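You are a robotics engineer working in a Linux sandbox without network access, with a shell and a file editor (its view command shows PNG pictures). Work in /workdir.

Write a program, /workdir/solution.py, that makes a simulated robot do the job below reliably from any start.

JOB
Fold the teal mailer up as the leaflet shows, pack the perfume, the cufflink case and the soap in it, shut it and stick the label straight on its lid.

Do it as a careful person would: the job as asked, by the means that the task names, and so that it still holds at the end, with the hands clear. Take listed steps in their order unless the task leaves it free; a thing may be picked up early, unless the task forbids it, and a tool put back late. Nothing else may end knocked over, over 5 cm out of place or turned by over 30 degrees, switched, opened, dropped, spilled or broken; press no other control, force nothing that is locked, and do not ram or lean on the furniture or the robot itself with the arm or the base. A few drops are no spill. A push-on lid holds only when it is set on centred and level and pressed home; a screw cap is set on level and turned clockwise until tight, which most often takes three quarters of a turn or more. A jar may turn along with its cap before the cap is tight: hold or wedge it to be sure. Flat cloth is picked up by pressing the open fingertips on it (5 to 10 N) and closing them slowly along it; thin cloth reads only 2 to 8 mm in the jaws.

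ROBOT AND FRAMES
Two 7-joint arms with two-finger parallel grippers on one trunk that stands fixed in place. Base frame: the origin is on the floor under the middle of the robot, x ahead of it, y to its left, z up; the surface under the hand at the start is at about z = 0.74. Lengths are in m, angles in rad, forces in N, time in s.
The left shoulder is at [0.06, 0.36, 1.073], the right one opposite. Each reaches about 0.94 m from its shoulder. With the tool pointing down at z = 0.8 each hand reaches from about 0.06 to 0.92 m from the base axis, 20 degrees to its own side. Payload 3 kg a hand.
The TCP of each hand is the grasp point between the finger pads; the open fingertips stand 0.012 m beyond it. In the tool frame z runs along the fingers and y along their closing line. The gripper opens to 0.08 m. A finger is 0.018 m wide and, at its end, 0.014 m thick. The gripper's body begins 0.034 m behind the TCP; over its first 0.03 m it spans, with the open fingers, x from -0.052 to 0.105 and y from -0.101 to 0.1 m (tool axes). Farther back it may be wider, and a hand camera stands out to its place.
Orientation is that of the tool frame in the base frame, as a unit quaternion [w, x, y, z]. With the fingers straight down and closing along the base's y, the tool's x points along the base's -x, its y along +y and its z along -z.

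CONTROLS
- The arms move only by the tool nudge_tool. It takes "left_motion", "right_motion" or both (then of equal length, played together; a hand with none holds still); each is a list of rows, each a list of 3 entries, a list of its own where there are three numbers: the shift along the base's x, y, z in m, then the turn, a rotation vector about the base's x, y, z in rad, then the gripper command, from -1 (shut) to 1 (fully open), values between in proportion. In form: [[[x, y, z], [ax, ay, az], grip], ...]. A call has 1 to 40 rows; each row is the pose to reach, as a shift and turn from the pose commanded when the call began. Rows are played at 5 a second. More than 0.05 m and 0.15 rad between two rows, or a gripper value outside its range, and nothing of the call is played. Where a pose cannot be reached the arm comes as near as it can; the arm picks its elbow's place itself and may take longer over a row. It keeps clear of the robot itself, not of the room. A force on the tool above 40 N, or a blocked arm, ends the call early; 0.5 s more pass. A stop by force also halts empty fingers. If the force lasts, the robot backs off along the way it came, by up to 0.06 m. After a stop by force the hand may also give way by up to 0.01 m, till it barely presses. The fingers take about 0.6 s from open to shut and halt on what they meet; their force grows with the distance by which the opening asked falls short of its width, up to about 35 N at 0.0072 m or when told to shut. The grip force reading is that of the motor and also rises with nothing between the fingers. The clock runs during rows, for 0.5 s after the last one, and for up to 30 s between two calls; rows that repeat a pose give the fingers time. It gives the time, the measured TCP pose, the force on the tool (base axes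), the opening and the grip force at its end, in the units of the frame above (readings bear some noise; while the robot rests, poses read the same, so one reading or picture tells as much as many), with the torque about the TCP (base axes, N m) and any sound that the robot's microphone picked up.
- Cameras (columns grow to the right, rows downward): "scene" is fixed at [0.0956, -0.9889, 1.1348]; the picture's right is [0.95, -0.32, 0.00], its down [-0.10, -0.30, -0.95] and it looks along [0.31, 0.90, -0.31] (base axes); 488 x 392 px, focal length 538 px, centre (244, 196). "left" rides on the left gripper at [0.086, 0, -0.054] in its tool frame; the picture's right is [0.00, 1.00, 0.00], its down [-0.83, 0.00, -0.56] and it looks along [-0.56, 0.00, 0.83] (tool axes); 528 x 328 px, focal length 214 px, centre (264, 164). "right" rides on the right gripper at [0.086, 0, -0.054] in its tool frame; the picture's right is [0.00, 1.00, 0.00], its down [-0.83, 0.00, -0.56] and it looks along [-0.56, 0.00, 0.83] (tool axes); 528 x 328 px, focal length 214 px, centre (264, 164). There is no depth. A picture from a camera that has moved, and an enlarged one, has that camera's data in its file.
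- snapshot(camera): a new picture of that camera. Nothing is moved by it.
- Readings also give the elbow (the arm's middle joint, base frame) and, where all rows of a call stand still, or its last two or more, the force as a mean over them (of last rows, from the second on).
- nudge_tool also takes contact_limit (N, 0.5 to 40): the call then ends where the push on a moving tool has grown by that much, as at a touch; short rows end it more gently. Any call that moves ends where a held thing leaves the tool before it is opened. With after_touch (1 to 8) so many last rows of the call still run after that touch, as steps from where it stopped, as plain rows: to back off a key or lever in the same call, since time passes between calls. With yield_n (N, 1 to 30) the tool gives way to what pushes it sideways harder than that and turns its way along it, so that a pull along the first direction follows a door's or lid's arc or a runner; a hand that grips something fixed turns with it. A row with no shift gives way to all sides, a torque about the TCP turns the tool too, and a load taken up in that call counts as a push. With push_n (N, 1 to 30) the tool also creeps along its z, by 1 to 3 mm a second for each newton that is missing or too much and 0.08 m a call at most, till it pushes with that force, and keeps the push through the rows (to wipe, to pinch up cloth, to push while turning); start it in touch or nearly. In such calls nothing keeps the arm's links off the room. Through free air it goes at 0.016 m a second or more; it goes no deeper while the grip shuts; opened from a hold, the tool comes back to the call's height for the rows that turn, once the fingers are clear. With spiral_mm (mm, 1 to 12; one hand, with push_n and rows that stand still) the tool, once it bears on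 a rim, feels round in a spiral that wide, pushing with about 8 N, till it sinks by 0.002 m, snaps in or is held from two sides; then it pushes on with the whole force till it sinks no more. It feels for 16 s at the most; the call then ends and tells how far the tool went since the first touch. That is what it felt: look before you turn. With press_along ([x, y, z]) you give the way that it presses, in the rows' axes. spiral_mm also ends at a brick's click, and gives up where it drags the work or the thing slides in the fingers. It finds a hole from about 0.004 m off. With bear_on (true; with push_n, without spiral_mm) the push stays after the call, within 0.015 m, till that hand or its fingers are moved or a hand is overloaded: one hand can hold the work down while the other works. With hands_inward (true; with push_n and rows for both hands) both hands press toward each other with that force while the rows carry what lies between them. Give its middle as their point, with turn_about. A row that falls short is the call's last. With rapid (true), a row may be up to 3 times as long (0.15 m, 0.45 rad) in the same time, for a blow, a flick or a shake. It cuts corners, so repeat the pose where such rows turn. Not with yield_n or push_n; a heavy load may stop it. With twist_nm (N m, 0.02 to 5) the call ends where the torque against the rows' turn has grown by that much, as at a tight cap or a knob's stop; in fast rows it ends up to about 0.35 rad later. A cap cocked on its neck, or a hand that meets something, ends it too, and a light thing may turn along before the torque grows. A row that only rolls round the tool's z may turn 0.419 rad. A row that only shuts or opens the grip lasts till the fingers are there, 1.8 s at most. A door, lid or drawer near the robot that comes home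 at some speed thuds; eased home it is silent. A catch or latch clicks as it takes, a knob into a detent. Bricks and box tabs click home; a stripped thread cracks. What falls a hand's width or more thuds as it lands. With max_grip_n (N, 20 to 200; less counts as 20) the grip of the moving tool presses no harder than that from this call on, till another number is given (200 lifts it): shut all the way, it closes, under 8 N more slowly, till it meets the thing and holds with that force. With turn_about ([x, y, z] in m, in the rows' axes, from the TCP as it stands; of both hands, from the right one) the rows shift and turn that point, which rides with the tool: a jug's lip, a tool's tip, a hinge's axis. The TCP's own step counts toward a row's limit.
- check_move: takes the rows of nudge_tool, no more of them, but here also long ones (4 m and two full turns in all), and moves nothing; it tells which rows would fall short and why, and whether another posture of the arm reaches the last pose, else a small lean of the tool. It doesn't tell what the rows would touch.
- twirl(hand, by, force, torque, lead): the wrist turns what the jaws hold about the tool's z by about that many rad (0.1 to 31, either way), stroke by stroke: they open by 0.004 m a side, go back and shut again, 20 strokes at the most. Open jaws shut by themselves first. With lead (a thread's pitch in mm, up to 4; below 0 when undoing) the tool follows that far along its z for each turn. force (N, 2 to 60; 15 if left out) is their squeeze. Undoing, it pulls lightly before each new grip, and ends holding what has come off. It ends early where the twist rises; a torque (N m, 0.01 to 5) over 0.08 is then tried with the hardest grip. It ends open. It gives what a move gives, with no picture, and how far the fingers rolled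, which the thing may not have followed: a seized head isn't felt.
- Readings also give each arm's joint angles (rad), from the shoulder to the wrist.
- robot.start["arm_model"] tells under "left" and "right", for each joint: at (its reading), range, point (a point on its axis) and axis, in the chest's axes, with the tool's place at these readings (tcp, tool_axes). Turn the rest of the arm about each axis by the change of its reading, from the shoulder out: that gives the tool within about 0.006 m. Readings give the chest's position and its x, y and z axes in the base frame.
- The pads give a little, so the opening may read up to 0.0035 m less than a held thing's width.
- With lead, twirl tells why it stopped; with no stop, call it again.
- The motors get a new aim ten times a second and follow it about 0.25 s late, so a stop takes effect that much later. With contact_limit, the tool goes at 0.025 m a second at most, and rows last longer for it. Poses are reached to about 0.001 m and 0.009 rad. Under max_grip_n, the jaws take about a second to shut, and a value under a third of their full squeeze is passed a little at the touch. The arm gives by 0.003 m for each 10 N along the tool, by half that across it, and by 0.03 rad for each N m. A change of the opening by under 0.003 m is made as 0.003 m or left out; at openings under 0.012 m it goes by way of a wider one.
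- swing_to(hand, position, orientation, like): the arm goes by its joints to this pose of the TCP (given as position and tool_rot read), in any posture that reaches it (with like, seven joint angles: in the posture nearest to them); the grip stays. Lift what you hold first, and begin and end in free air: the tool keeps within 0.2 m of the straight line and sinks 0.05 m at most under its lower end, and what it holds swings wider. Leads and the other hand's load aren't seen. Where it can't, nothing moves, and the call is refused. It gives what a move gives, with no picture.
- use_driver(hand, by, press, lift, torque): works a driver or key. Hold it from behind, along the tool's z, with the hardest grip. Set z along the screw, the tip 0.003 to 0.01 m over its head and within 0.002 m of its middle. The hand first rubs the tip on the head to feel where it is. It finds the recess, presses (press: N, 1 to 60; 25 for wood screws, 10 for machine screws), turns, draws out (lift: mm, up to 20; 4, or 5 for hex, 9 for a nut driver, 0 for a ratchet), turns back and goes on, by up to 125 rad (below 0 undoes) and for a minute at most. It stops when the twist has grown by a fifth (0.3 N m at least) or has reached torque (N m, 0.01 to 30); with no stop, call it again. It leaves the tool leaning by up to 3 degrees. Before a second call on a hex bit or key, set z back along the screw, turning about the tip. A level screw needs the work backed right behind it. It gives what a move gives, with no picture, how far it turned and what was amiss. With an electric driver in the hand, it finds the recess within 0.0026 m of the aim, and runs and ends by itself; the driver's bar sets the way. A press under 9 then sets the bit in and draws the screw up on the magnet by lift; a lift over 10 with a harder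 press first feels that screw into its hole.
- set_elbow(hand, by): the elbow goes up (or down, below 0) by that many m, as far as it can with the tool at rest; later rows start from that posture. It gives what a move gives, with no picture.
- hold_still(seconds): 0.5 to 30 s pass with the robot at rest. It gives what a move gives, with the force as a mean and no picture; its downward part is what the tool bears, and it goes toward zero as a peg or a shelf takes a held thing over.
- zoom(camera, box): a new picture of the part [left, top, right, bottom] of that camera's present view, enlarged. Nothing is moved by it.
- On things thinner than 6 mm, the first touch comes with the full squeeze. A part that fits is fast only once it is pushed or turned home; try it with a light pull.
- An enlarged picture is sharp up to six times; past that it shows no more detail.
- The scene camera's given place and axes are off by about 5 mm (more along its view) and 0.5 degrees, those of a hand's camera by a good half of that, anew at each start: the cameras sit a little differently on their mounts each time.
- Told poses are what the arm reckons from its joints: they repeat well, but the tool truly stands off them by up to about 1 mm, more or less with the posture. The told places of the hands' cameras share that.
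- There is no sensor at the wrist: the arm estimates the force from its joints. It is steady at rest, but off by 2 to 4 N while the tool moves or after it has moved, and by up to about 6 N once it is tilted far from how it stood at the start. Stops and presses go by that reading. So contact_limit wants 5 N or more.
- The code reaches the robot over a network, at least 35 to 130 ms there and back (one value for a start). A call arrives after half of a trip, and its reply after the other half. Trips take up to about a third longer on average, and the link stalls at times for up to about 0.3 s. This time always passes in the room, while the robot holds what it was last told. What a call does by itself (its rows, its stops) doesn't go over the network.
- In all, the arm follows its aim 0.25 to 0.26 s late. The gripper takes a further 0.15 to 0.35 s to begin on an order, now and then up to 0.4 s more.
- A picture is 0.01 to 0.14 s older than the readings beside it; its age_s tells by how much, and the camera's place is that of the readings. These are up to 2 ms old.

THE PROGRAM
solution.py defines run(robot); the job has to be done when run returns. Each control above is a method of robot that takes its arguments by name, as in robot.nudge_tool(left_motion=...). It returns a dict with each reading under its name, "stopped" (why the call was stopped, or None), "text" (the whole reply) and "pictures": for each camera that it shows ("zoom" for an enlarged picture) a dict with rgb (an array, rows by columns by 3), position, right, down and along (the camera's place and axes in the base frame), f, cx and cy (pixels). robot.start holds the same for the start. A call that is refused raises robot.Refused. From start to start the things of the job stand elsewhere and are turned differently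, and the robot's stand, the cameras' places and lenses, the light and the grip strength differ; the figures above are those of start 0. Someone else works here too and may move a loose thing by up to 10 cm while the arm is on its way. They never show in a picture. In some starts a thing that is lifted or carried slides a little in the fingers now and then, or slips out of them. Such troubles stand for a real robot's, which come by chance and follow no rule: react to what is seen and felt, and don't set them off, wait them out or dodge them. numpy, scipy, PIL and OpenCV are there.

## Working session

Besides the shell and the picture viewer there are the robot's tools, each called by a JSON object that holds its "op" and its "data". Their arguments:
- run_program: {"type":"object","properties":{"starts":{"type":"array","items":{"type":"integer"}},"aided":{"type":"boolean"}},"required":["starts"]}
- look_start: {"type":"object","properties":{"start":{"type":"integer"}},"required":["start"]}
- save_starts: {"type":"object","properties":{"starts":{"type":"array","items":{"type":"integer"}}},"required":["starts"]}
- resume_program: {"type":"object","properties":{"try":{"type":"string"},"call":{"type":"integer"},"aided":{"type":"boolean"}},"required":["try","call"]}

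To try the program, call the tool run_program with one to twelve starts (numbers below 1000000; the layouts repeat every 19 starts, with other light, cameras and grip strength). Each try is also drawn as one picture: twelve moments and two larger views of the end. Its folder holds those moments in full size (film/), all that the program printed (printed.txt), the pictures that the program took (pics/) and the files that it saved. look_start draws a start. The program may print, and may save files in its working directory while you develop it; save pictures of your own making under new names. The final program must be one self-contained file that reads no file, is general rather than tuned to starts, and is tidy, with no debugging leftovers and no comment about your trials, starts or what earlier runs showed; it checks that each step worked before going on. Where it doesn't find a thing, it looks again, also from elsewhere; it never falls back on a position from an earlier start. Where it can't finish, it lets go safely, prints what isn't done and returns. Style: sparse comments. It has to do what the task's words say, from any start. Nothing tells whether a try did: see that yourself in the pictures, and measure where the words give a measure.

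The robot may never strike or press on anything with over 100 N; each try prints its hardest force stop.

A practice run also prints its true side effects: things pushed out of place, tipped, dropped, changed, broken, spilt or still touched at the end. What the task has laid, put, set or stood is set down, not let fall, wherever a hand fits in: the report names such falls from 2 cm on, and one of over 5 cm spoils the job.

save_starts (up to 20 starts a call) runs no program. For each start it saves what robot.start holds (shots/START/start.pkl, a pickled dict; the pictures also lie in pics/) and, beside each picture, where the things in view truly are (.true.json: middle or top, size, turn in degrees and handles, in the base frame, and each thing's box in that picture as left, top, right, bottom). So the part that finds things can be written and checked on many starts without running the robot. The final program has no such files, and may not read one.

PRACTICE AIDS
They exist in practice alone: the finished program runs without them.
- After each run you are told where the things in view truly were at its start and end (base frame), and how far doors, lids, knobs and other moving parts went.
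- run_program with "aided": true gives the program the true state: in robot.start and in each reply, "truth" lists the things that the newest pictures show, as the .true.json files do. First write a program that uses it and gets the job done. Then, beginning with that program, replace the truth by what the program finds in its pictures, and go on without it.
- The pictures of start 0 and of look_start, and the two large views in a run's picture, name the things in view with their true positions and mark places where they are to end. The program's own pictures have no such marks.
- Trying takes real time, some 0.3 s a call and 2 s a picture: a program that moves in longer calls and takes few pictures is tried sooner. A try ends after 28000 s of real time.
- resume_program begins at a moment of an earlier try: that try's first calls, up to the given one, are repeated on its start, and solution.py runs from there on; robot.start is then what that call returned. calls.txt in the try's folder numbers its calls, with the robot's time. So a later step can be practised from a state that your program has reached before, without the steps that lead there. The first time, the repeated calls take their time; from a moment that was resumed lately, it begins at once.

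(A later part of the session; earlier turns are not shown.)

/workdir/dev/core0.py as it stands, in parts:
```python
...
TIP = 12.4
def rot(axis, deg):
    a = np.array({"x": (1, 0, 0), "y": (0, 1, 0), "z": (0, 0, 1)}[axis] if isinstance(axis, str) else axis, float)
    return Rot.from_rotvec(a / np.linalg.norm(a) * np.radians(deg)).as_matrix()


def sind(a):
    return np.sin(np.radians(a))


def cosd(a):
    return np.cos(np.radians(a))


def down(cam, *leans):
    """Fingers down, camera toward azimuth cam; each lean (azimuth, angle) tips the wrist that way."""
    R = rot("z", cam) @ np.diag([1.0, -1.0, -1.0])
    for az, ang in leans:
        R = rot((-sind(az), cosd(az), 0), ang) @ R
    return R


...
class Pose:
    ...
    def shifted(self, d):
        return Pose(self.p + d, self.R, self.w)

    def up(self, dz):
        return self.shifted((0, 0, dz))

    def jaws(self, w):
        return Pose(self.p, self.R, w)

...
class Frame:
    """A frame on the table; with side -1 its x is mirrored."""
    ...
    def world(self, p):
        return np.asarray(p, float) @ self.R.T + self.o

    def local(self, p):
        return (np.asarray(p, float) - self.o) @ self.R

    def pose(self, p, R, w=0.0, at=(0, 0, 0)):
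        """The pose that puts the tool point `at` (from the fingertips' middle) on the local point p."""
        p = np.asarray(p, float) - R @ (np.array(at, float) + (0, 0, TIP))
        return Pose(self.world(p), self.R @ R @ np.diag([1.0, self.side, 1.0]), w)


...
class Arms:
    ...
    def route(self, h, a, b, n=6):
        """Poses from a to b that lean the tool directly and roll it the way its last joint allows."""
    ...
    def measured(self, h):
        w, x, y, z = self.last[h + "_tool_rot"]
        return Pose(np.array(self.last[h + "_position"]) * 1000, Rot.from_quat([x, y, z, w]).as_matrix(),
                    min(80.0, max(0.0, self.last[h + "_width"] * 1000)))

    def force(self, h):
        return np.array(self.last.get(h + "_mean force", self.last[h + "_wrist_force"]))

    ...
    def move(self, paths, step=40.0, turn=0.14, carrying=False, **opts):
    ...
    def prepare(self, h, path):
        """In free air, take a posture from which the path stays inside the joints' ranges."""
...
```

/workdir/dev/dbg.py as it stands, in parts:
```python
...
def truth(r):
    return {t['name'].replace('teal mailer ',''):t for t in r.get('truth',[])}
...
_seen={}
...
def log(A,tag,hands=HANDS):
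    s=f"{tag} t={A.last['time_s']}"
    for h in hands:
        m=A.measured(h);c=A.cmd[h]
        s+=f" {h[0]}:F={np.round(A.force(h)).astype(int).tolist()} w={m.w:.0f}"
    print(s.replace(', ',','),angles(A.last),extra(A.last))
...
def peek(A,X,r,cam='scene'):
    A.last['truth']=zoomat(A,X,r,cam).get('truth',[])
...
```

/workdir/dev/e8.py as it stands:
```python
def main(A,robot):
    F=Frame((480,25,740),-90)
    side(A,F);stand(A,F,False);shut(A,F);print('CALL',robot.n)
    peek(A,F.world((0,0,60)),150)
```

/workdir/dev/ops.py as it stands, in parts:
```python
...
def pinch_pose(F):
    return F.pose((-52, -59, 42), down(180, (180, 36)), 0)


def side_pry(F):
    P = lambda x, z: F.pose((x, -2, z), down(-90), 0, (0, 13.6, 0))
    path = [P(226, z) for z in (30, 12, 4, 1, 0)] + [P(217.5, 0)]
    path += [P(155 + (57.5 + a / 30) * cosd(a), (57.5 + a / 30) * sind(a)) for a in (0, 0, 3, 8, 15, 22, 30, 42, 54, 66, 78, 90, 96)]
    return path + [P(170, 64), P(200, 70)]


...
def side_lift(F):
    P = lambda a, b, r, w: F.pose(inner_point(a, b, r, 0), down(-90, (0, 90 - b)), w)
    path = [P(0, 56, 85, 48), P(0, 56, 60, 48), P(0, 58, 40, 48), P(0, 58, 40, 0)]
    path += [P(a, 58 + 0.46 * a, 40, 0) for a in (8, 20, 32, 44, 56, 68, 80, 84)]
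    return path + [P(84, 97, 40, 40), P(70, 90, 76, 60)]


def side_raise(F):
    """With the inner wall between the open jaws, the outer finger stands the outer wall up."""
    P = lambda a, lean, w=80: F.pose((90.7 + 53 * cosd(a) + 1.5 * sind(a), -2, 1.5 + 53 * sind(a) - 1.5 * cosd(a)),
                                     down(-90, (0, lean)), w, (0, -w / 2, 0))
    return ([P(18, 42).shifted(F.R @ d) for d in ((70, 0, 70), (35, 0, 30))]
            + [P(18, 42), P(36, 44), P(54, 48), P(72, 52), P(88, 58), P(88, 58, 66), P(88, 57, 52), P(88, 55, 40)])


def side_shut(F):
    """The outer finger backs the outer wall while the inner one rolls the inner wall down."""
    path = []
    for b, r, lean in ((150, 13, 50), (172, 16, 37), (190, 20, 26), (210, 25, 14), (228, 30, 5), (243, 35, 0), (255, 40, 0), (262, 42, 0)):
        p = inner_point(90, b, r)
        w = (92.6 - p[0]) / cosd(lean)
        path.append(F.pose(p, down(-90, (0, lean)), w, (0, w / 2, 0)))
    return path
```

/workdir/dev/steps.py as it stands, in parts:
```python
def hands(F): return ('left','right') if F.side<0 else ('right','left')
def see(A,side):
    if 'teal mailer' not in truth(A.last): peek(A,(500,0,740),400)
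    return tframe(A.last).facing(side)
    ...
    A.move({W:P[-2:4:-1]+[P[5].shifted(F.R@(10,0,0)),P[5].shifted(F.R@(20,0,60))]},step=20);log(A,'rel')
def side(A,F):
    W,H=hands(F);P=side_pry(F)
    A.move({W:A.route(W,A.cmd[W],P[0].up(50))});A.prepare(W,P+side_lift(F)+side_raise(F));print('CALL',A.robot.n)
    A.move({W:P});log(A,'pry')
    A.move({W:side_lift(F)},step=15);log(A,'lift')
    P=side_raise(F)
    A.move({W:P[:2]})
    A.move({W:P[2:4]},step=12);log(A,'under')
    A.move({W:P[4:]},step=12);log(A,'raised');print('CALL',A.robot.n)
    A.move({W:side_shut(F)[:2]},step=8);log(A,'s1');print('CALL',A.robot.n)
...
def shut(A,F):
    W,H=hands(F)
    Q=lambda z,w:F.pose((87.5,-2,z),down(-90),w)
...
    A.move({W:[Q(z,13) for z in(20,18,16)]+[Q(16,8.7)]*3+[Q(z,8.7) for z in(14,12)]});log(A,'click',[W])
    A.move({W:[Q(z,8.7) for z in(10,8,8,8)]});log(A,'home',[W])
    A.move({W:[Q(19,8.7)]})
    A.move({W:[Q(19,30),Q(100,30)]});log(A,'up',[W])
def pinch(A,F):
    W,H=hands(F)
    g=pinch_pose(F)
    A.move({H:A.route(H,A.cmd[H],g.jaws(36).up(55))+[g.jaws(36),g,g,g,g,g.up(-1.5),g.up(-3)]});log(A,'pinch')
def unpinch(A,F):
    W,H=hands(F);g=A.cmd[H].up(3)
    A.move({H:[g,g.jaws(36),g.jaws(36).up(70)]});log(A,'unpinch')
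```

{"op": "resume_program", "data": {"try": "050_start6", "call": 73, "aided": true}}

```text
start 6: the program ran to its end; ended at 249 s after 15 calls; force stops 0; side effects: gift mailer right side is still touched; gift mailer right inner is still touched; picture: runs/051_start6/film.png
truly, at the start (base frame, m): teal mailer middle [0.433, -0.085, 0.741], turned -94.0 degrees; perfume middle [0.56, 0.192, 0.751], turned -163.0 degrees; teal mailer inside top [0.437, -0.085, 0.743], turned -94.0 degrees; cufflink case middle [0.374, 0.243, 0.75], turned 105.0 degrees; soap middle [0.468, 0.248, 0.749], turned 98.0 degrees; label middle [0.567, -0.399, 0.815], turned -77.0 degrees; teal mailer left inner wall middle [0.446, 0.104, 0.741], turned to 0.0 degrees (shut 90.0, open 0.0); teal mailer left wall top middle [0.443, 0.071, 0.741], turned to 0.0 degrees (shut 90.0, open 0.0); teal mailer left back ear middle [0.528, 0.023, 0.741], turned to 0.0 degrees (shut 90.0, open 0.0); teal mailer left outer wall middle [0.441, 0.037, 0.741], turned to -0.0 degrees (shut 90.0, open 0.0); leaflet middle [0.808, 0.16, 0.873], turned -77.0 degrees; teal mailer right back ear middle [0.513, -0.204, 0.741], turned to 0.0 degrees (shut 90.0, open 0.0); teal mailer right outer wall middle [0.425, -0.206, 0.741], turned to -0.0 degrees (shut 90.0, open 0.0); teal mailer right wall top middle [0.422, -0.24, 0.741], turned to 0.0 degrees (shut 90.0, open 0.0); teal mailer left lid wing middle [0.618, 0.005, 0.741], turned to 0.0 degrees (shut 90.0, open 0.0); teal mailer right inner wall middle [0.42, -0.273, 0.741], turned to 0.0 degrees (shut 90.0, open 0.0)
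truly, at the end (base frame, m): teal mailer middle [0.479, -0.002, 0.779], turned -90.0 degrees; perfume middle [0.56, 0.192, 0.751], turned -163.0 degrees; teal mailer inside top [0.483, -0.001, 0.78], turned -90.0 degrees; cufflink case middle [0.374, 0.243, 0.75], turned 105.0 degrees; soap middle [0.468, 0.248, 0.749], turned 98.0 degrees; label middle [0.567, -0.399, 0.815], turned -77.0 degrees; teal mailer right inner wall middle [0.48, -0.05, 0.846], turned to 103.1 degrees (shut 90.0, open 0.0); teal mailer right outer wall middle [0.48, -0.074, 0.844], turned to 86.9 degrees (shut 90.0, open 0.0); teal mailer right wall top middle [0.48, -0.06, 0.874], turned to 42.4 degrees (shut 90.0, open 0.0); teal mailer right front ear middle [0.447, -0.07, 0.841], turned to 89.3 degrees (shut 90.0, open 0.0); teal mailer right back ear middle [0.514, -0.07, 0.841], turned to 89.2 degrees (shut 90.0, open 0.0); teal mailer left front ear middle [0.446, 0.09, 0.771], turned to 89.5 degrees (shut 90.0, open 0.0); teal mailer left wall top middle [0.479, 0.103, 0.8], turned to 79.8 degrees (shut 90.0, open 0.0); teal mailer left inner wall middle [0.479, 0.088, 0.774], turned to 99.4 degrees (shut 90.0, open 0.0); teal mailer left outer wall middle [0.479, 0.094, 0.77], turned to 89.6 degrees (shut 90.0, open 0.0); teal mailer front wall middle [0.42, 0.01, 0.807], turned to 89.7 degrees (shut 90.0, open 0.0)
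truly, parts that move: teal mailer left inner wall turns from 90 (shut) to 0 (open) degrees: 0 at the start, 0 to 99.4 on the way, 99.4 at the end; teal mailer left wall top turns from 90 (shut) to 0 (open) degrees: 0 at the start, 0 to 79.9 on the way, 79.8 at the end; teal mailer left back ear turns from 90 (shut) to 0 (open) degrees: 0 at the start, 0 to 89.5 on the way, 89.5 at the end; teal mailer left outer wall turns from 90 (shut) to 0 (open) degrees: -0 at the start, -0 to 89.6 on the way, 89.6 at the end; teal mailer right back ear turns from 90 (shut) to 0 (open) degrees: 0 at the start, -6.5 to 137.8 on the way, 89.2 at the end; teal mailer right outer wall turns from 90 (shut) to 0 (open) degrees: -0 at the start, -0 to 90.5 on the way, 86.9 at the end; teal mailer right wall top turns from 90 (shut) to 0 (open) degrees: 0 at the start, -0.1 to 64.4 on the way, 42.4 at the end; teal mailer left lid wing turns from 90 (shut) to 0 (open) degrees: 0 at the start, 0 to 16.2 on the way, 16.2 at the end
CALL 1
pry t=220.7 l:F=[3,0,1] w=3 r:F=[0,0,0] w=0 LFE=90 FW=90 LIW=99 LWT=80 LOW=90 RIW=48 LBE=90 RWT=6 RLW=-1 M=480,26,742,-90,0 
lift t=227.7 l:F=[1,-1,1] w=3 r:F=[-1,0,0] w=60 RIW=43 RBE=82 
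under t=231.7 l:F=[1,1,1] w=3 r:F=[0,3,1] w=80 RIW=62 RWT=9 ROW=38 RFE=85 RBE=81 
raised t=234.2 l:F=[1,1,2] w=3 r:F=[-1,1,1] w=56 RWT=6 RIW=48 ROW=87 RFE=89 RBE=89 
CALL 6
s1 t=236.3 l:F=[0,0,0] w=3 r:F=[0,1,2] w=40 RWT=13 RIW=82 ROW=89 RFE=90 
CALL 7
free t=238.2 l:F=[0,-1,1] w=36 r:F=[1,0,1] w=39 RIW=84 ROW=88 RFE=89 
rolled t=241.0 r:F=[-1,2,6] w=14 RIW=126 ROW=90 RWT=46 RFE=90 RBE=90 M=480,24,741,-90,0 
click t=243.4 r:F=[-3,-4,22] w=11 RIW=123 RWT=54 
home t=244.8 r:F=[-7,-6,32] w=11 RIW=114 RWT=63 
up t=248.2 r:F=[-1,0,-1] w=30 RIW=103 ROW=87 RWT=42 RFE=89 RBE=89 M=479,-2,779,-90,24 
CALL 13
```

```bash
cd /workdir
python3 - <<'E'
s=open('/workdir/dev/ops.py').read()
s=s.replace("30, 42, 54, 66, 78)]\n    return path + [P(158 + 54 * cosd(a), 54 * sind(a) + 2) for a in (92, 104, 116, 116, 90)] + [P(182, 64), P(200, 76)]","30, 42, 54, 66, 78, 90, 96)]\n    return path + [P(170, 64), P(200, 70)]")
s=s.replace("[P(0, 62, 85, 50), P(0, 62, 60, 50), P(0, 62, 40, 50), P(0, 62, 40, 0)]","[P(0, 56, 85, 48), P(0, 56, 60, 48), P(0, 58, 40, 48), P(0, 58, 40, 0)]")
s=s.replace("62 + 0.47 * a","58 + 0.46 * a").replace("[P(84, 101, 40, 40), P(70, 96, 76, 60)]","[P(84, 97, 40, 40), P(70, 90, 76, 60)]")
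s=s.replace("90.7 + 50 * cosd(a) + 1.5 * sind(a), -2, 1.5 + 50 * sind(a)","90.7 + 53 * cosd(a) + 1.5 * sind(a), -2, 1.5 + 53 * sind(a)")
s=s.replace("P(88, 56), P(88, 56, 68), P(88, 54, 56)])","P(88, 58), P(88, 58, 66), P(88, 57, 52), P(88, 55, 40)])")
s=s.replace("((165, 33, 34), (185, 33, 22), (205, 34, 10), (225, 36, 2), (243, 38, 0), (255, 40, 0), (262, 41, 0))","((150, 13, 50), (172, 16, 37), (190, 20, 26), (210, 25, 14), (228, 30, 5), (243, 35, 0), (255, 40, 0), (262, 42, 0))")
open('/workdir/dev/ops.py','w').write(s)
s=open('/workdir/dev/steps.py').read()
s=s.replace("    A.move({W:side_shut(F)[2:]+[Q(23,13),Q(22,13)]},step=6);log(A,'rolled',[W])","    A.move({W:side_shut(F)[2:5]},step=6);log(A,'228',[W])\n    A.move({W:side_shut(F)[5:]+[Q(22,13)]},step=6);log(A,'rolled',[W])")
open('/workdir/dev/steps.py','w').write(s)
E
./mk dev/ops.py dev/steps.py dev/e8.py
```

```text
(no output)
```

{"op": "resume_program", "data": {"try": "050_start6", "call": 73, "aided": true}}

```text
start 6: the program ran to its end; ended at 217 s after 2 calls; force stops 1, the hardest at 40 N; side effects: gift mailer front is still touched; picture: runs/052_start6/film.png
truly, at the start (base frame, m): teal mailer middle [0.433, -0.085, 0.741], turned -94.0 degrees; perfume middle [0.56, 0.192, 0.751], turned -163.0 degrees; teal mailer inside top [0.437, -0.085, 0.743], turned -94.0 degrees; cufflink case middle [0.374, 0.243, 0.75], turned 105.0 degrees; soap middle [0.468, 0.248, 0.749], turned 98.0 degrees; label middle [0.567, -0.399, 0.815], turned -77.0 degrees; teal mailer left inner wall middle [0.446, 0.104, 0.741], turned to 0.0 degrees (shut 90.0, open 0.0); teal mailer left wall top middle [0.443, 0.071, 0.741], turned to 0.0 degrees (shut 90.0, open 0.0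); teal mailer left back ear middle [0.528, 0.023, 0.741], turned to 0.0 degrees (shut 90.0, open 0.0); teal mailer left outer wall middle [0.441, 0.037, 0.741], turned to -0.0 degrees (shut 90.0, open 0.0); leaflet middle [0.808, 0.16, 0.873], turned -77.0 degrees; teal mailer right back ear middle [0.513, -0.204, 0.741], turned to 0.0 degrees (shut 90.0, open 0.0); teal mailer right outer wall middle [0.425, -0.206, 0.741], turned to -0.0 degrees (shut 90.0, open 0.0); teal mailer right wall top middle [0.422, -0.24, 0.741], turned to 0.0 degrees (shut 90.0, open 0.0); teal mailer left lid wing middle [0.618, 0.005, 0.741], turned to 0.0 degrees (shut 90.0, open 0.0); teal mailer right inner wall middle [0.42, -0.273, 0.741], turned to 0.0 degrees (shut 90.0, open 0.0)
truly, at the end (base frame, m): teal mailer middle [0.479, 0.025, 0.742], turned -90.0 degrees; cufflink case middle [0.374, 0.243, 0.75], turned 105.0 degrees; label middle [0.567, -0.399, 0.815], turned -77.0 degrees; teal mailer right inner wall middle [0.478, -0.164, 0.742], turned to 0.1 degrees (shut 90.0, open 0.0); teal mailer front wall middle [0.42, 0.025, 0.772], turned to 90.0 degrees (shut 90.0, open 0.0); teal mailer left inner wall middle [0.48, 0.109, 0.774], turned to 99.4 degrees (shut 90.0, open 0.0); teal mailer left wall top middle [0.48, 0.113, 0.803], turned to 79.8 degrees (shut 90.0, open 0.0); teal mailer left outer wall middle [0.48, 0.116, 0.772], turned to 89.6 degrees (shut 90.0, open 0.0); teal mailer right wall top middle [0.478, -0.13, 0.742], turned to -0.1 degrees (shut 90.0, open 0.0); teal mailer right outer wall middle [0.478, -0.097, 0.742], turned to 0.0 degrees (shut 90.0, open 0.0); teal mailer right back ear middle [0.513, -0.07, 0.771], turned to 73.2 degrees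 (shut 90.0, open 0.0); teal mailer right front ear middle [0.445, -0.068, 0.771], turned to 76.7 degrees (shut 90.0, open 0.0); teal mailer lid middle [0.542, 0.025, 0.86], turned to -1.3 degrees (shut 90.0, open 0.0); teal mailer right lid wing middle [0.542, -0.078, 0.861], turned to -1.4 degrees (shut 90.0, open 0.0); label feeder middle [0.606, -0.389, 0.777], turned -77.0 degrees; leaflet middle [0.808, 0.16, 0.873], turned -77.0 degrees
truly, parts that move: teal mailer left inner wall turns from 90 (shut) to 0 (open) degrees: 0 at the start, 0 to 99.4 on the way, 99.4 at the end; teal mailer left wall top turns from 90 (shut) to 0 (open) degrees: 0 at the start, 0 to 79.8 on the way, 79.8 at the end; teal mailer left back ear turns from 90 (shut) to 0 (open) degrees: 0 at the start, 0 to 89.5 on the way, 89.5 at the end; teal mailer left outer wall turns from 90 (shut) to 0 (open) degrees: -0 at the start, -0 to 89.6 on the way, 89.6 at the end; teal mailer right back ear turns from 90 (shut) to 0 (open) degrees: 0 at the start, 0 to 73.2 on the way, 73.2 at the end; teal mailer right outer wall turns from 90 (shut) to 0 (open) degrees: -0 at the start, -0 to -0 on the way, 0 at the end; teal mailer right wall top turns from 90 (shut) to 0 (open) degrees: 0 at the start, -0.1 to 0 on the way, -0.1 at the end; teal mailer left lid wing turns from 90 (shut) to 0 (open) degrees: 0 at the start, 0 to 16.2 on the way, 16.2 at the end
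CALL 1
TROUBLE call 2 stopped in row 8 (right hand): the force on the tool passed its limit at 40 N (the readings are from after the stop); the commanded pose is now the measured one
```

```bash
cd /workdir; python3 - <<'E'
s=open('/workdir/dev/steps.py').read()
s=s.replace("    A.move({W:P});log(A,'pry')\n    A.move({W:side_lift","""    T=lambda x,z:F.pose((x,-2,z),down(-90),0,(0,13.6,0))
    r,z0=feel(A,W,T,217.5);r-=155
    A.move({W:[T(155+(r-3.6+a/50)*cosd(a),z0+(r-3.6+a/50)*sind(a)) for a in(0,3,8,15,22,30,42,54,66,78,90,96)]+[T(170,64),T(200,70)]});log(A,'pry')
    A.move({W:side_lift""")
s=s.replace("def side(A,F):","""def feel(A,W,T,r):
    A.move({W:[T(r+9,z) for z in(30,12,4,1,-1.5)]})
    z0=A.measured(W).p[2]-T(0,0).p[2]+.5
    A.move({W:[T(r+d,z0) for d in(9,9,4.5,1,-1,-2.5,-4)]})
    e=(A.measured(W).p-T(0,0).p)@(T(1,0).p-T(0,0).p);print('feel',round(z0,1),round(e,1))
    return e,z0
def side(A,F):""")
open('/workdir/dev/steps.py','w').write(s)
E
./mk dev/ops.py dev/steps.py dev/e8.py
```

```text
(no output)
```

{"op": "resume_program", "data": {"try": "050_start6", "call": 73, "aided": true}}

```text
start 6: the program ran to its end; ended at 253 s after 19 calls; force stops 0; side effects: gift mailer right side is still touched; gift mailer right inner is still touched; picture: runs/053_start6/film.png
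truly, at the start (base frame, m): teal mailer middle [0.433, -0.085, 0.741], turned -94.0 degrees; perfume middle [0.56, 0.192, 0.751], turned -163.0 degrees; teal mailer inside top [0.437, -0.085, 0.743], turned -94.0 degrees; cufflink case middle [0.374, 0.243, 0.75], turned 105.0 degrees; soap middle [0.468, 0.248, 0.749], turned 98.0 degrees; label middle [0.567, -0.399, 0.815], turned -77.0 degrees; teal mailer left inner wall middle [0.446, 0.104, 0.741], turned to 0.0 degrees (shut 90.0, open 0.0); teal mailer left wall top middle [0.443, 0.071, 0.741], turned to 0.0 degrees (shut 90.0, open 0.0); teal mailer left back ear middle [0.528, 0.023, 0.741], turned to 0.0 degrees (shut 90.0, open 0.0); teal mailer left outer wall middle [0.441, 0.037, 0.741], turned to -0.0 degrees (shut 90.0, open 0.0); leaflet middle [0.808, 0.16, 0.873], turned -77.0 degrees; teal mailer right back ear middle [0.513, -0.204, 0.741], turned to 0.0 degrees (shut 90.0, open 0.0); teal mailer right outer wall middle [0.425, -0.206, 0.741], turned to -0.0 degrees (shut 90.0, open 0.0); teal mailer right wall top middle [0.422, -0.24, 0.741], turned to 0.0 degrees (shut 90.0, open 0.0); teal mailer left lid wing middle [0.618, 0.005, 0.741], turned to 0.0 degrees (shut 90.0, open 0.0); teal mailer right inner wall middle [0.42, -0.273, 0.741], turned to 0.0 degrees (shut 90.0, open 0.0)
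truly, at the end (base frame, m): teal mailer middle [0.477, -0.002, 0.779], turned -89.0 degrees; perfume middle [0.56, 0.192, 0.751], turned -163.0 degrees; teal mailer inside top [0.481, -0.001, 0.781], turned -89.0 degrees; cufflink case middle [0.374, 0.243, 0.75], turned 105.0 degrees; soap middle [0.468, 0.248, 0.749], turned 98.0 degrees; label middle [0.567, -0.399, 0.815], turned -77.0 degrees; teal mailer right inner wall middle [0.48, -0.051, 0.847], turned to 106.0 degrees (shut 90.0, open 0.0); teal mailer right outer wall middle [0.48, -0.074, 0.844], turned to 87.1 degrees (shut 90.0, open 0.0); teal mailer right wall top middle [0.481, -0.06, 0.874], turned to 39.9 degrees (shut 90.0, open 0.0); teal mailer right front ear middle [0.447, -0.071, 0.842], turned to 89.3 degrees (shut 90.0, open 0.0); teal mailer left wall top middle [0.478, 0.103, 0.801], turned to 79.8 degrees (shut 90.0, open 0.0); teal mailer left inner wall middle [0.477, 0.088, 0.776], turned to 99.4 degrees (shut 90.0, open 0.0); teal mailer left outer wall middle [0.477, 0.094, 0.771], turned to 89.6 degrees (shut 90.0, open 0.0); teal mailer front wall middle [0.419, 0.01, 0.809], turned to 89.9 degrees (shut 90.0, open 0.0); teal mailer right lid wing middle [0.546, -0.047, 0.927], turned to -1.3 degrees (shut 90.0, open 0.0); teal mailer back wall middle [0.538, 0.011, 0.806], turned to 88.2 degrees (shut 90.0, open 0.0)
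truly, parts that move: teal mailer left inner wall turns from 90 (shut) to 0 (open) degrees: 0 at the start, 0 to 99.4 on the way, 99.4 at the end; teal mailer left wall top turns from 90 (shut) to 0 (open) degrees: 0 at the start, 0 to 79.8 on the way, 79.8 at the end; teal mailer left back ear turns from 90 (shut) to 0 (open) degrees: 0 at the start, 0 to 89.5 on the way, 89.5 at the end; teal mailer left outer wall turns from 90 (shut) to 0 (open) degrees: -0 at the start, -0 to 89.6 on the way, 89.6 at the end; teal mailer right back ear turns from 90 (shut) to 0 (open) degrees: 0 at the start, 0 to 90.1 on the way, 89.3 at the end; teal mailer right outer wall turns from 90 (shut) to 0 (open) degrees: -0 at the start, -0 to 90.4 on the way, 87.1 at the end; teal mailer right wall top turns from 90 (shut) to 0 (open) degrees: 0 at the start, -0.1 to 59.3 on the way, 39.9 at the end; teal mailer left lid wing turns from 90 (shut) to 0 (open) degrees: 0 at the start, 0 to 16.2 on the way, 16.2 at the end
CALL 1
feel 0.7 214.9
pry t=222.4 l:F=[2,0,1] w=3 r:F=[-1,-1,-1] w=0 FW=90 LIW=99 LWT=80 RIW=40 LOW=90 LBE=90 RWT=2 BW=89 RBE=73 RLW=-1 RFE=77 M=479,25,742,-90,0 
lift t=229.9 l:F=[2,0,2] w=3 r:F=[-2,1,0] w=60 RIW=37 RWT=4 RBE=82 RFE=86 ROW=36 BW=88 
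under t=233.9 l:F=[2,0,2] w=3 r:F=[0,0,2] w=80 RIW=61 RWT=8 ROW=37 RFE=85 RBE=81 BW=87 
raised t=236.1 l:F=[2,1,1] w=3 r:F=[-1,2,2] w=40 RWT=5 RIW=49 ROW=88 RFE=89 RBE=89 BW=88 
CALL 8
s1 t=237.8 l:F=[2,2,1] w=3 r:F=[0,-2,2] w=22 RWT=11 RIW=67 ROW=90 RFE=90 RBE=90 
CALL 9
free t=239.6 l:F=[2,-1,2] w=36 r:F=[0,1,4] w=22 RWT=10 RIW=68 M=480,27,741,-90,0 
228 t=241.4 r:F=[-1,0,4] w=28 RWT=13 RIW=122 ROW=86 RFE=89 RBE=89 
(left the tool)
rolled t=244.7 r:F=[0,0,3] w=13 RIW=125 ROW=90 RWT=48 RFE=90 RBE=90 M=480,24,741,-90,0 
click t=247.3 r:F=[-5,-6,23] w=10 RIW=122 RWT=55 
home t=248.7 r:F=[-8,-8,33] w=10 RIW=120 RWT=58 
up t=252.4 r:F=[-1,0,0] w=30 RIW=106 ROW=87 RWT=40 RFE=89 RBE=89 M=477,-1,780,-89,24 
CALL 17
```

```bash
cd /workdir; grep -E " 244.7 " runs/053_start6/calls.txt; cat > dev/e8.py <<'E'
def main(A,robot):
    F=Frame((480,25,740),-90);W,H=hands(F)
    Q=lambda z,w,lean=0:F.pose((87.5,-2,z+9),down(-90,(180,lean)),w,(0,0,-9))
    def L(t): log(A,t+f" {A.measured(W).w:.1f} {A.last[W+'_grasp_force']} z={F.local(A.measured(W).p)[2]-TIP:.1f}",[W])
    A.move({W:[Q(z,13) for z in(20,18)]+[Q(18,8.7)]*3+[Q(16,8.7)]});L('sq')
    for z,a in((15,2),(14,4),(12,5),(10,5),(9,3)):
        A.move({W:[Q(z,8.7,a)]*2});L(f'{z},{a}')
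    A.move({W:[Q(19,8.7)]})
    A.move({W:[Q(19,30)]});L('op')
    if _seen['RWT']<75: return
    A.move({W:[Q(100,30)]});log(A,'up',[W]);print('CALL',robot.n)
E
./mk dev/ops.py dev/steps.py dev/e8.py
```

```text
86 244.7 s nudge_tool
```

{"op": "resume_program", "data": {"try": "053_start6", "call": 86, "aided": true}}

```text
start 6: the program ran to its end; ended at 256 s after 9 calls; force stops 0; side effects: none; picture: runs/054_start6/film.png
truly, at the start (base frame, m): teal mailer middle [0.433, -0.085, 0.741], turned -94.0 degrees; perfume middle [0.56, 0.192, 0.751], turned -163.0 degrees; teal mailer inside top [0.437, -0.085, 0.743], turned -94.0 degrees; cufflink case middle [0.374, 0.243, 0.75], turned 105.0 degrees; soap middle [0.468, 0.248, 0.749], turned 98.0 degrees; label middle [0.567, -0.399, 0.815], turned -77.0 degrees; teal mailer left inner wall middle [0.446, 0.104, 0.741], turned to 0.0 degrees (shut 90.0, open 0.0); teal mailer left wall top middle [0.443, 0.071, 0.741], turned to 0.0 degrees (shut 90.0, open 0.0); teal mailer left back ear middle [0.528, 0.023, 0.741], turned to 0.0 degrees (shut 90.0, open 0.0); teal mailer left outer wall middle [0.441, 0.037, 0.741], turned to -0.0 degrees (shut 90.0, open 0.0); leaflet middle [0.808, 0.16, 0.873], turned -77.0 degrees; teal mailer right back ear middle [0.513, -0.204, 0.741], turned to 0.0 degrees (shut 90.0, open 0.0); teal mailer right outer wall middle [0.425, -0.206, 0.741], turned to -0.0 degrees (shut 90.0, open 0.0); teal mailer right wall top middle [0.422, -0.24, 0.741], turned to 0.0 degrees (shut 90.0, open 0.0); teal mailer left lid wing middle [0.618, 0.005, 0.741], turned to 0.0 degrees (shut 90.0, open 0.0); teal mailer right inner wall middle [0.42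, -0.273, 0.741], turned to 0.0 degrees (shut 90.0, open 0.0)
truly, at the end (base frame, m): teal mailer middle [0.479, 0.026, 0.741], turned -90.0 degrees; perfume middle [0.56, 0.192, 0.751], turned -163.0 degrees; teal mailer inside top [0.483, 0.026, 0.743], turned -90.0 degrees; cufflink case middle [0.374, 0.243, 0.75], turned 105.0 degrees; soap middle [0.468, 0.248, 0.749], turned 98.0 degrees; label middle [0.567, -0.399, 0.815], turned -77.0 degrees; teal mailer right wall top middle [0.478, -0.062, 0.803], turned to 80.4 degrees (shut 90.0, open 0.0); teal mailer right lid wing middle [0.54, -0.077, 0.861], turned to -1.3 degrees (shut 90.0, open 0.0); teal mailer left wall top middle [0.479, 0.113, 0.803], turned to 79.8 degrees (shut 90.0, open 0.0); teal mailer right inner wall middle [0.479, -0.058, 0.774], turned to 98.8 degrees (shut 90.0, open 0.0); teal mailer right outer wall middle [0.478, -0.065, 0.772], turned to 89.6 degrees (shut 90.0, open 0.0); teal mailer left inner wall middle [0.479, 0.109, 0.774], turned to 99.4 degrees (shut 90.0, open 0.0); teal mailer left outer wall middle [0.479, 0.117, 0.772], turned to 89.6 degrees (shut 90.0, open 0.0); teal mailer front wall middle [0.419, 0.026, 0.772], turned to 89.9 degrees (shut 90.0, open 0.0); teal mailer lid middle [0.54, 0.025, 0.86], turned to -0.7 degrees (shut 90.0, open 0.0); teal mailer left lid wing middle [0.534, 0.127, 0.861], turned to 16.2 degrees (shut 90.0, open 0.0)
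truly, parts that move: teal mailer left inner wall turns from 90 (shut) to 0 (open) degrees: 0 at the start, 0 to 99.4 on the way, 99.4 at the end; teal mailer left wall top turns from 90 (shut) to 0 (open) degrees: 0 at the start, 0 to 79.8 on the way, 79.8 at the end; teal mailer left back ear turns from 90 (shut) to 0 (open) degrees: 0 at the start, 0 to 89.5 on the way, 89.5 at the end; teal mailer left outer wall turns from 90 (shut) to 0 (open) degrees: -0 at the start, -0 to 89.6 on the way, 89.6 at the end; teal mailer right back ear turns from 90 (shut) to 0 (open) degrees: 0 at the start, 0 to 90.1 on the way, 89.5 at the end; teal mailer right outer wall turns from 90 (shut) to 0 (open) degrees: -0 at the start, -0 to 90.5 on the way, 89.6 at the end; teal mailer right wall top turns from 90 (shut) to 0 (open) degrees: 0 at the start, -0.1 to 81.6 on the way, 80.4 at the end; teal mailer left lid wing turns from 90 (shut) to 0 (open) degrees: 0 at the start, 0 to 16.2 on the way, 16.2 at the end
sq 10.0 12.1 z=20.9 t=247.0 r:F=[-4,-4,15] w=10 ROW=90 RIW=122 RWT=55 RFE=90 RBE=90 LWT=80 LIW=99 LOW=90 FW=90 BW=88 RLW=-1 LBE=90 M=480,24,742,-90,0 
15,2 9.6 4.9 z=19.9 t=248.5 r:F=[-4,-3,14] w=10 RIW=113 RWT=67 
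14,4 10.0 6.8 z=18.8 t=249.5 r:F=[-2,-4,14] w=10 RIW=103 RWT=77 
12,5 10.2 7.7 z=18.5 t=250.5 r:F=[-3,-6,18] w=10 RIW=100 RWT=80 heard: click, click
10,5 10.3 7.9 z=18.4 t=251.6 r:F=[-5,-7,24] w=10 RIW=99 RWT=81 
9,3 10.6 9.0 z=18.4 t=252.6 r:F=[-6,-6,27] w=11 RWT=82 BW=89 
op 29.5 0.1 z=18.6 t=254.5 r:F=[0,1,3] w=30  M=479,26,741,-90,0 
resync right [-0.3 -0.9 -1.2]
up t=255.7 r:F=[0,1,0] w=30 RWT=80 LID=-1 
CALL 9
```

```bash
cd /workdir
cat > dev/steps2.py <<'E'
GOODS={'soap':(52,36,18,50),'cufflink case':(50,40,20,-3),'perfume':(80,30,22,-53)}
def pack(A,F):
    W='left'
    A.move({'right':F.pose((230,-20,200),down(-90),30)})
    for n,(L,B,Hh,x) in GOODS.items():
        peek(A,(480,220,740),300)
        if n not in truth(A.last): A.last['truth']=A.robot.snapshot(camera='left')['truth']
        t=truth(A.last)[n];yaw=(t['yaw']+90)%180+90
        G=Frame([t['centre'][0]*1000,t['centre'][1]*1000,740],yaw)
        g=G.pose((0,0,Hh-10),down(0),B+24)
        A.move({W:A.route(W,A.cmd[W],g.up(100))+[g.up(20),g,g]})
        A.move({W:[g.jaws(0)]},max_grip_n=20);log(A,'grip',[W])
        d=F.pose((x,0,Hh+2.5),down(-90),0)
        A.move({W:[g.jaws(0).up(85),d.up(75),d.up(20),d.up(5),d]},carrying=True);log(A,'down',[W])
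        A.move({W:[d.jaws(B+5),d.jaws(B+5).up(85)]},max_grip_n=200)
def wing(A,F):
    W,H=hands(F)
    g=F.pose((35,60,203),down(180,(180,30)))
    N=lambda x,y,w:F.pose((x,y,122),down(180,(0,85)),w,(0,-w/2,0))
    P=[N(124,72,0).shifted(F.R@(0,14,0))]
    P+=[N(79.5+r*cosd(a)+1.5*sind(a),60-r*sind(a)+1.5*cosd(a)+o,w) for a,r,o,w in((0,43,13.5,0),(20,44,13.5,0),(40,45,13.5,0),(60,46,13.5,20),(78,47,13.5,40),(92,47,13.5,44),(108,35,0,44),(124,36,0,36),(140,37,0,27),(152,37,0,20),(160,37,0,15))]
    A.move({H:A.route(H,A.cmd[H],F.pose((-150,-30,290),down(180,(180,30)),50))+[g.jaws(50).up(60)],W:A.route(W,A.cmd[W],N(200,40,0).up(40))})
    A.prepare(W,P)
    A.move({H:[g.jaws(50),g,g,g,g,g.up(-2)],W:[P[0].shifted(F.R@(40,0,0))]*5+[P[0]]});log(A,'hold')
    A.move({W:P[1:4]},step=10);log(A,'40')
    A.move({W:P[4:8]},step=10);log(A,'108')
    A.move({W:P[8:]+P[-1:]*15},step=6);log(A,'160')
    A.move({W:[N(44,36,40),N(60,26,50),N(130,26,50)]},step=20)
    A.move({H:[g,g.jaws(50),g.jaws(50).up(60)]});log(A,'rel')
E
cat > dev/e8.py <<'E'
def main(A,robot):
    F=see(A,1)
    pack(A,F);print('CALL',robot.n)
    wing(A,see(A,1));print('CALL',robot.n)
    peek(A,F.world((0,0,90)),150)
E
./mk dev/ops.py dev/steps.py dev/steps2.py dev/e8.py
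./py - <<'E'
from core0 import *
print(down(180,(0,85)).round(2))
E
```

```text
[[-0.09  0.   -1.  ]
 [ 0.    1.    0.  ]
 [ 1.   -0.   -0.09]]
```

{"op": "resume_program", "data": {"try": "054_start6", "call": 95, "aided": true}}

```text
start 6: the program ran to its end; ended at 288 s after 18 calls; force stops 2, the hardest at 85 N; side effects: gift scent is still touched; picture: runs/055_start6/film.png
truly, at the start (base frame, m): teal mailer middle [0.433, -0.085, 0.741], turned -94.0 degrees; perfume middle [0.56, 0.192, 0.751], turned -163.0 degrees; teal mailer inside top [0.437, -0.085, 0.743], turned -94.0 degrees; cufflink case middle [0.374, 0.243, 0.75], turned 105.0 degrees; soap middle [0.468, 0.248, 0.749], turned 98.0 degrees; label middle [0.567, -0.399, 0.815], turned -77.0 degrees; teal mailer left inner wall middle [0.446, 0.104, 0.741], turned to 0.0 degrees (shut 90.0, open 0.0); teal mailer left wall top middle [0.443, 0.071, 0.741], turned to 0.0 degrees (shut 90.0, open 0.0); teal mailer left back ear middle [0.528, 0.023, 0.741], turned to 0.0 degrees (shut 90.0, open 0.0); teal mailer left outer wall middle [0.441, 0.037, 0.741], turned to -0.0 degrees (shut 90.0, open 0.0); leaflet middle [0.808, 0.16, 0.873], turned -77.0 degrees; teal mailer right back ear middle [0.513, -0.204, 0.741], turned to 0.0 degrees (shut 90.0, open 0.0); teal mailer right outer wall middle [0.425, -0.206, 0.741], turned to -0.0 degrees (shut 90.0, open 0.0); teal mailer right wall top middle [0.422, -0.24, 0.741], turned to 0.0 degrees (shut 90.0, open 0.0); teal mailer left lid wing middle [0.618, 0.005, 0.741], turned to 0.0 degrees (shut 90.0, open 0.0); teal mailer right inner wall middle [0.42, -0.273, 0.741], turned to 0.0 degrees (shut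 90.0, open 0.0)
truly, at the end (base frame, m): teal mailer middle [0.515, 0.029, 0.741], turned -113.0 degrees; perfume middle [0.489, 0.076, 0.803], turned -179.0 degrees; teal mailer inside top [0.519, 0.028, 0.743], turned -113.0 degrees; cufflink case middle [0.514, 0.049, 0.753], turned 164.0 degrees; soap middle [0.499, -0.002, 0.752], turned 164.0 degrees; label middle [0.567, -0.399, 0.815], turned -77.0 degrees; teal mailer front wall middle [0.461, 0.053, 0.772], turned to 90.7 degrees (shut 90.0, open 0.0); teal mailer left wall top middle [0.55, 0.11, 0.803], turned to 79.7 degrees (shut 90.0, open 0.0); teal mailer left inner wall middle [0.548, 0.106, 0.774], turned to 99.6 degrees (shut 90.0, open 0.0); teal mailer left outer wall middle [0.551, 0.113, 0.772], turned to 89.6 degrees (shut 90.0, open 0.0); teal mailer left back ear middle [0.58, 0.097, 0.771], turned to 89.5 degrees (shut 90.0, open 0.0); teal mailer back wall middle [0.569, 0.006, 0.772], turned to 89.4 degrees (shut 90.0, open 0.0); teal mailer lid middle [0.571, 0.005, 0.86], turned to -0.8 degrees (shut 90.0, open 0.0); teal mailer right wall top middle [0.48, -0.051, 0.803], turned to 81.4 degrees (shut 90.0, open 0.0); teal mailer right inner wall middle [0.482, -0.048, 0.774], turned to 97.9 degrees (shut 90.0, open 0.0); teal mailer left lid wing middle [0.605, 0.1, 0.861], turned to 16.2 degrees (shut 90.0, open 0.0)
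truly, parts that move: teal mailer left inner wall turns from 90 (shut) to 0 (open) degrees: 0 at the start, 0 to 99.6 on the way, 99.6 at the end; teal mailer left wall top turns from 90 (shut) to 0 (open) degrees: 0 at the start, 0 to 79.8 on the way, 79.7 at the end; teal mailer left back ear turns from 90 (shut) to 0 (open) degrees: 0 at the start, 0 to 89.5 on the way, 89.5 at the end; teal mailer left outer wall turns from 90 (shut) to 0 (open) degrees: -0 at the start, -0 to 89.6 on the way, 89.6 at the end; teal mailer right back ear turns from 90 (shut) to 0 (open) degrees: 0 at the start, 0 to 90.1 on the way, 89.5 at the end; teal mailer right outer wall turns from 90 (shut) to 0 (open) degrees: -0 at the start, -0 to 90.5 on the way, 89.6 at the end; teal mailer right wall top turns from 90 (shut) to 0 (open) degrees: 0 at the start, 0 to 81.6 on the way, 81.4 at the end; teal mailer left lid wing turns from 90 (shut) to 0 (open) degrees: 0 at the start, 0 to 16.4 on the way, 16.2 at the end
grip t=262.0 l:F=[0,-1,1] w=35 LOW=90 LIW=99 LWT=80 LBE=90 LLW=16 RLW=-1 RWT=80 FW=90 ROW=90 RIW=99 RFE=90 M=481,29,741,-92,0 
down t=266.2 l:F=[0,-1,1] w=35 RIW=98 RWT=82 RBE=90 BW=89 LID=-1 M=485,14,741,-98,0 
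grip t=273.7 l:F=[0,-1,1] w=39 TF=1 M=484,9,741,-97,0 
down t=277.7 l:F=[0,0,0] w=39  
grip t=283.9 l:F=[0,0,6] w=30 LIW=100 LID=-2 M=517,27,741,-113,0 
down t=286.5 l:F=[0,0,0] w=30 FW=91 LID=-1 RWT=81 stopped in row 11 (left hand): the force on the tool passed its limit at 85 N (the readings are from after the stop); the commanded pose is now the measured one
TROUBLE call 18 stopped in row 3 (left hand): the force on the tool passed its limit at 62 N (the readings are from after the stop); the commanded pose is now the measured one
```

```bash
cd /workdir
sed -i 's/A.move({W:\[g.jaws(0).up(85),d.up(75),d.up(20),d.up(5),d\]},carrying=True)/A.move({W:[g.jaws(0).up(85),d.up(75).shifted(F.R@(-200,-30,0)),d.up(75).shifted(F.R@(0,-20,0)),d.up(66)]},carrying=True);A.move({W:d},step=6)/' dev/steps2.py
cat > dev/e8.py <<'E'
def main(A,robot):
    F=see(A,-1);W,H=hands(F)
    A.move({W:F.pose((230,-40,200),down(-90),30)})
    pinch(A,F);g=pinch_pose(Frame((500,-90,740),-90,-1))
    A.move({H:[A.cmd[H].up(3),g,g.up(-3)]},step=15);unpinch(A,F)
    F=see(A,1)
    pack(A,F);print('CALL',robot.n)
    wing(A,see(A,1));print('CALL',robot.n)
    peek(A,F.world((0,0,90)),150)
E
./mk dev/ops.py dev/steps.py dev/steps2.py dev/e8.py
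```

```text
(no output)
```

{"op": "resume_program", "data": {"try": "054_start6", "call": 95, "aided": true}}

```text
start 6: the program ran to its end; ended at 340 s after 32 calls; force stops 0; side effects: none; picture: runs/056_start6/film.png
truly, at the start (base frame, m): teal mailer middle [0.433, -0.085, 0.741], turned -94.0 degrees; perfume middle [0.56, 0.192, 0.751], turned -163.0 degrees; teal mailer inside top [0.437, -0.085, 0.743], turned -94.0 degrees; cufflink case middle [0.374, 0.243, 0.75], turned 105.0 degrees; soap middle [0.468, 0.248, 0.749], turned 98.0 degrees; label middle [0.567, -0.399, 0.815], turned -77.0 degrees; teal mailer left inner wall middle [0.446, 0.104, 0.741], turned to 0.0 degrees (shut 90.0, open 0.0); teal mailer left wall top middle [0.443, 0.071, 0.741], turned to 0.0 degrees (shut 90.0, open 0.0); teal mailer left back ear middle [0.528, 0.023, 0.741], turned to 0.0 degrees (shut 90.0, open 0.0); teal mailer left outer wall middle [0.441, 0.037, 0.741], turned to -0.0 degrees (shut 90.0, open 0.0); leaflet middle [0.808, 0.16, 0.873], turned -77.0 degrees; teal mailer right back ear middle [0.513, -0.204, 0.741], turned to 0.0 degrees (shut 90.0, open 0.0); teal mailer right outer wall middle [0.425, -0.206, 0.741], turned to -0.0 degrees (shut 90.0, open 0.0); teal mailer right wall top middle [0.422, -0.24, 0.741], turned to 0.0 degrees (shut 90.0, open 0.0); teal mailer left lid wing middle [0.618, 0.005, 0.741], turned to 0.0 degrees (shut 90.0, open 0.0); teal mailer right inner wall middle [0.42, -0.273, 0.741], turned to 0.0 degrees (shut 90.0, open 0.0)
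truly, at the end (base frame, m): teal mailer middle [0.506, -0.08, 0.741], turned -97.0 degrees; perfume middle [0.5, -0.025, 0.758], turned 180.0 degrees; cufflink case middle [0.508, -0.073, 0.753], turned 175.0 degrees; soap middle [0.501, -0.117, 0.752], turned 173.0 degrees; teal mailer right lid wing middle [0.533, -0.164, 0.861], turned to 90.9 degrees (shut 90.0, open 0.0); teal mailer tuck flap middle [0.567, -0.088, 0.944], turned to 1.5 degrees (shut 90.0, open 0.0); teal mailer right wall top middle [0.495, -0.167, 0.802], turned to 93.4 degrees (shut 90.0, open 0.0); teal mailer right back ear middle [0.527, -0.171, 0.771], turned to 89.5 degrees (shut 90.0, open 0.0); teal mailer right outer wall middle [0.494, -0.171, 0.772], turned to 89.6 degrees (shut 90.0, open 0.0); teal mailer right inner wall middle [0.495, -0.164, 0.772], turned to 85.9 degrees (shut 90.0, open 0.0); teal mailer lid middle [0.566, -0.088, 0.86], turned to -1.4 degrees (shut 90.0, open 0.0); teal mailer back wall middle [0.564, -0.088, 0.772], turned to 90.0 degrees (shut 90.0, open 0.0); label feeder middle [0.606, -0.389, 0.777], turned -77.0 degrees; teal mailer left lid wing middle [0.572, 0.013, 0.861], turned to 16.2 degrees (shut 90.0, open 0.0); teal mailer front wall middle [0.447, -0.073, 0.772], turned to 90.2 degrees (shut 90.0, open 0.0); teal mailer left wall top middle [0.517, 0.007, 0.802], turned to 92.7 degrees (shut 90.0, open 0.0)
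truly, parts that move: teal mailer left inner wall turns from 90 (shut) to 0 (open) degrees: 0 at the start, 0 to 99.4 on the way, 86.6 at the end; teal mailer left wall top turns from 90 (shut) to 0 (open) degrees: 0 at the start, 0 to 92.8 on the way, 92.7 at the end; teal mailer left back ear turns from 90 (shut) to 0 (open) degrees: 0 at the start, 0 to 89.5 on the way, 89.5 at the end; teal mailer left outer wall turns from 90 (shut) to 0 (open) degrees: -0 at the start, -0 to 89.6 on the way, 89.6 at the end; teal mailer right back ear turns from 90 (shut) to 0 (open) degrees: 0 at the start, 0 to 89.5 on the way, 89.5 at the end; teal mailer right outer wall turns from 90 (shut) to 0 (open) degrees: -0 at the start, -0 to 89.6 on the way, 89.6 at the end; teal mailer right wall top turns from 90 (shut) to 0 (open) degrees: 0 at the start, 0 to 93.5 on the way, 93.4 at the end; teal mailer left lid wing turns from 90 (shut) to 0 (open) degrees: 0 at the start, 0 to 16.3 on the way, 16.2 at the end
pinch t=264.4 l:F=[-1,0,0] w=30 r:F=[-3,0,10] w=3 RFE=90 FW=90 RIW=99 RWT=80 ROW=90 RBE=90 BW=89 RLW=-1 LID=-1 LIW=99 LWT=80 LOW=90 M=479,26,741,-90,0 
unpinch t=268.8 l:F=[0,0,0] w=30 r:F=[0,1,0] w=36 TF=1 M=500,-91,741,-90,0 
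grip t=277.9 l:F=[-1,0,1] w=35  
down t=285.6 l:F=[-1,0,0] w=35 RIW=86 RWT=94 M=499,-104,741,-90,0 
grip t=294.6 l:F=[-1,0,2] w=39  
down t=303.2 l:F=[0,-1,-1] w=39 LBE=90 
grip t=310.2 l:F=[0,0,0] w=30 LLW=16 M=508,-94,741,-96,0 
down t=316.3 l:F=[-4,2,21] w=30 LIW=86 LWT=93 M=507,-86,741,-97,0 
CALL 24
resync left [-1.5 -0.6 -0.5]
hold t=327.4 l:F=[1,-1,3] w=3 r:F=[1,2,2] w=0 LID=0 M=507,-80,742,-97,0 
40 t=329.2 l:F=[-1,1,6] w=3 r:F=[4,3,2] w=0 RLW=38 LID=-1 BW=90 
108 t=331.2 l:F=[0,1,4] w=3 r:F=[-1,0,2] w=44 RLW=108 
160 t=336.0 l:F=[1,2,4] w=3 r:F=[1,3,2] w=15 RLW=160 LID=-2 RWT=93 
rel t=340.0 l:F=[0,0,1] w=50 r:F=[1,3,3] w=50 RLW=91 LID=-1 
CALL 31
```

```bash
cd /workdir
sed -i 's/g=F.pose((35,60,203),down(180,(180,30)))/g=F.pose((18,60,208),down(180,(180,32)))/' dev/steps2.py
cat >> dev/steps2.py <<'E'
def tuck(A,F):
    W,H=hands(F)
    S=lambda a,w,x=58:F.pose((x,60-36*sind(a),177+36*cosd(a)),rot('x',a)@down(180,(0,90)),w)
    A.move({H:F.pose((-260,-40,260),down(180,(180,20)),50),W:[A.cmd[W].up(40),S(0,50,125)]})
    P=[S(0,50),S(0,0)]+[S(a,0) for a in range(10,91,10)]
    A.prepare(W,P)
    A.move({W:P});log(A,'t90')
    A.move({W:[S(70,0),S(50,0),S(50,40),S(50,40,125)]});log(A,'rel')
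    def N(a,w=None,d=42):
        y=60-d*sind(a)+1.5*cosd(a);w=w if w is not None else 62-y
        return F.pose((10,y,177+d*cosd(a)+1.5*sind(a)),down(0),w,(0,w/2,0))
    A.move({W:A.route(W,A.cmd[W],F.pose((150,20,270),down(-90,(0,20)),60))})
    A.move({W:A.route(W,A.cmd[W],N(46,70).up(45))});print('CALL',A.robot.n)
    A.move({W:[N(46,70),N(65,70),N(85,66),N(105,58)]},step=8);log(A,'t105')
    A.move({W:[N(120,46),N(135),N(150),N(162)]},step=6);log(A,'t162')
    q=F.pose((10,58,136),down(0),0)
    A.move({W:[q]*16});log(A,'t180')
    A.move({W:[N(150),N(120,50),N(100,70,50),N(90,70,56).up(40)]},step=12);log(A,'rel');print('CALL',A.robot.n)
def close(A,F):
    W,H=hands(F)
    C=lambda a,r:F.pose((0,59-r*sind(a),62.5+r*cosd(a)+1.5*sind(a)),down(0),0,(0,6,0))
    A.move({W:[C(0,150),C(0,150),C(0,125),C(0,119),C(0,116),C(0,113.5)]});log(A,'c0')
    for L in((10,20,35,50),(58,66,75),(84,90),(92,94)):
        A.move({W:[C(a,113.5) for a in L]},step=6);log(A,f'c{L[-1]}',[W])
        if A.force(W)[2]>20: break
    peek(A,F.world((0,0,60)),110,W)
    A.move({W:A.cmd[W].up(90)},step=12);log(A,'up')
    peek(A,F.world((0,0,60)),130);log(A,'end')
E
cat > dev/e8.py <<'E'
def main(A,robot):
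    wing(A,see(A,-1));print('CALL',robot.n)
    tuck(A,see(A,-1))
    close(A,see(A,-1))
E
python3 - <<'E'
s=open('/workdir/dev/steps2.py').read()
s=s.replace("""    A.move({H:A.route(H,A.cmd[H],F.pose((-150,-30,290),down(180,(180,30)),50))+[g.jaws(50).up(60)],W:A.route(W,A.cmd[W],N(200,40,0).up(40))})
""","""    A.move({H:A.route(H,A.cmd[H],F.pose((-200,-30,280),down(180,(180,30)),50)),W:A.route(W,A.cmd[W],F.pose((230,0,260),down(-90,(0,30))))})
    A.move({H:[g.jaws(50).up(60)],W:A.route(W,A.cmd[W],N(200,40,0).up(40))})
""")
open('/workdir/dev/steps2.py','w').write(s)
E
./mk dev/ops.py dev/steps.py dev/steps2.py dev/e8.py
```

```text
(no output)
```

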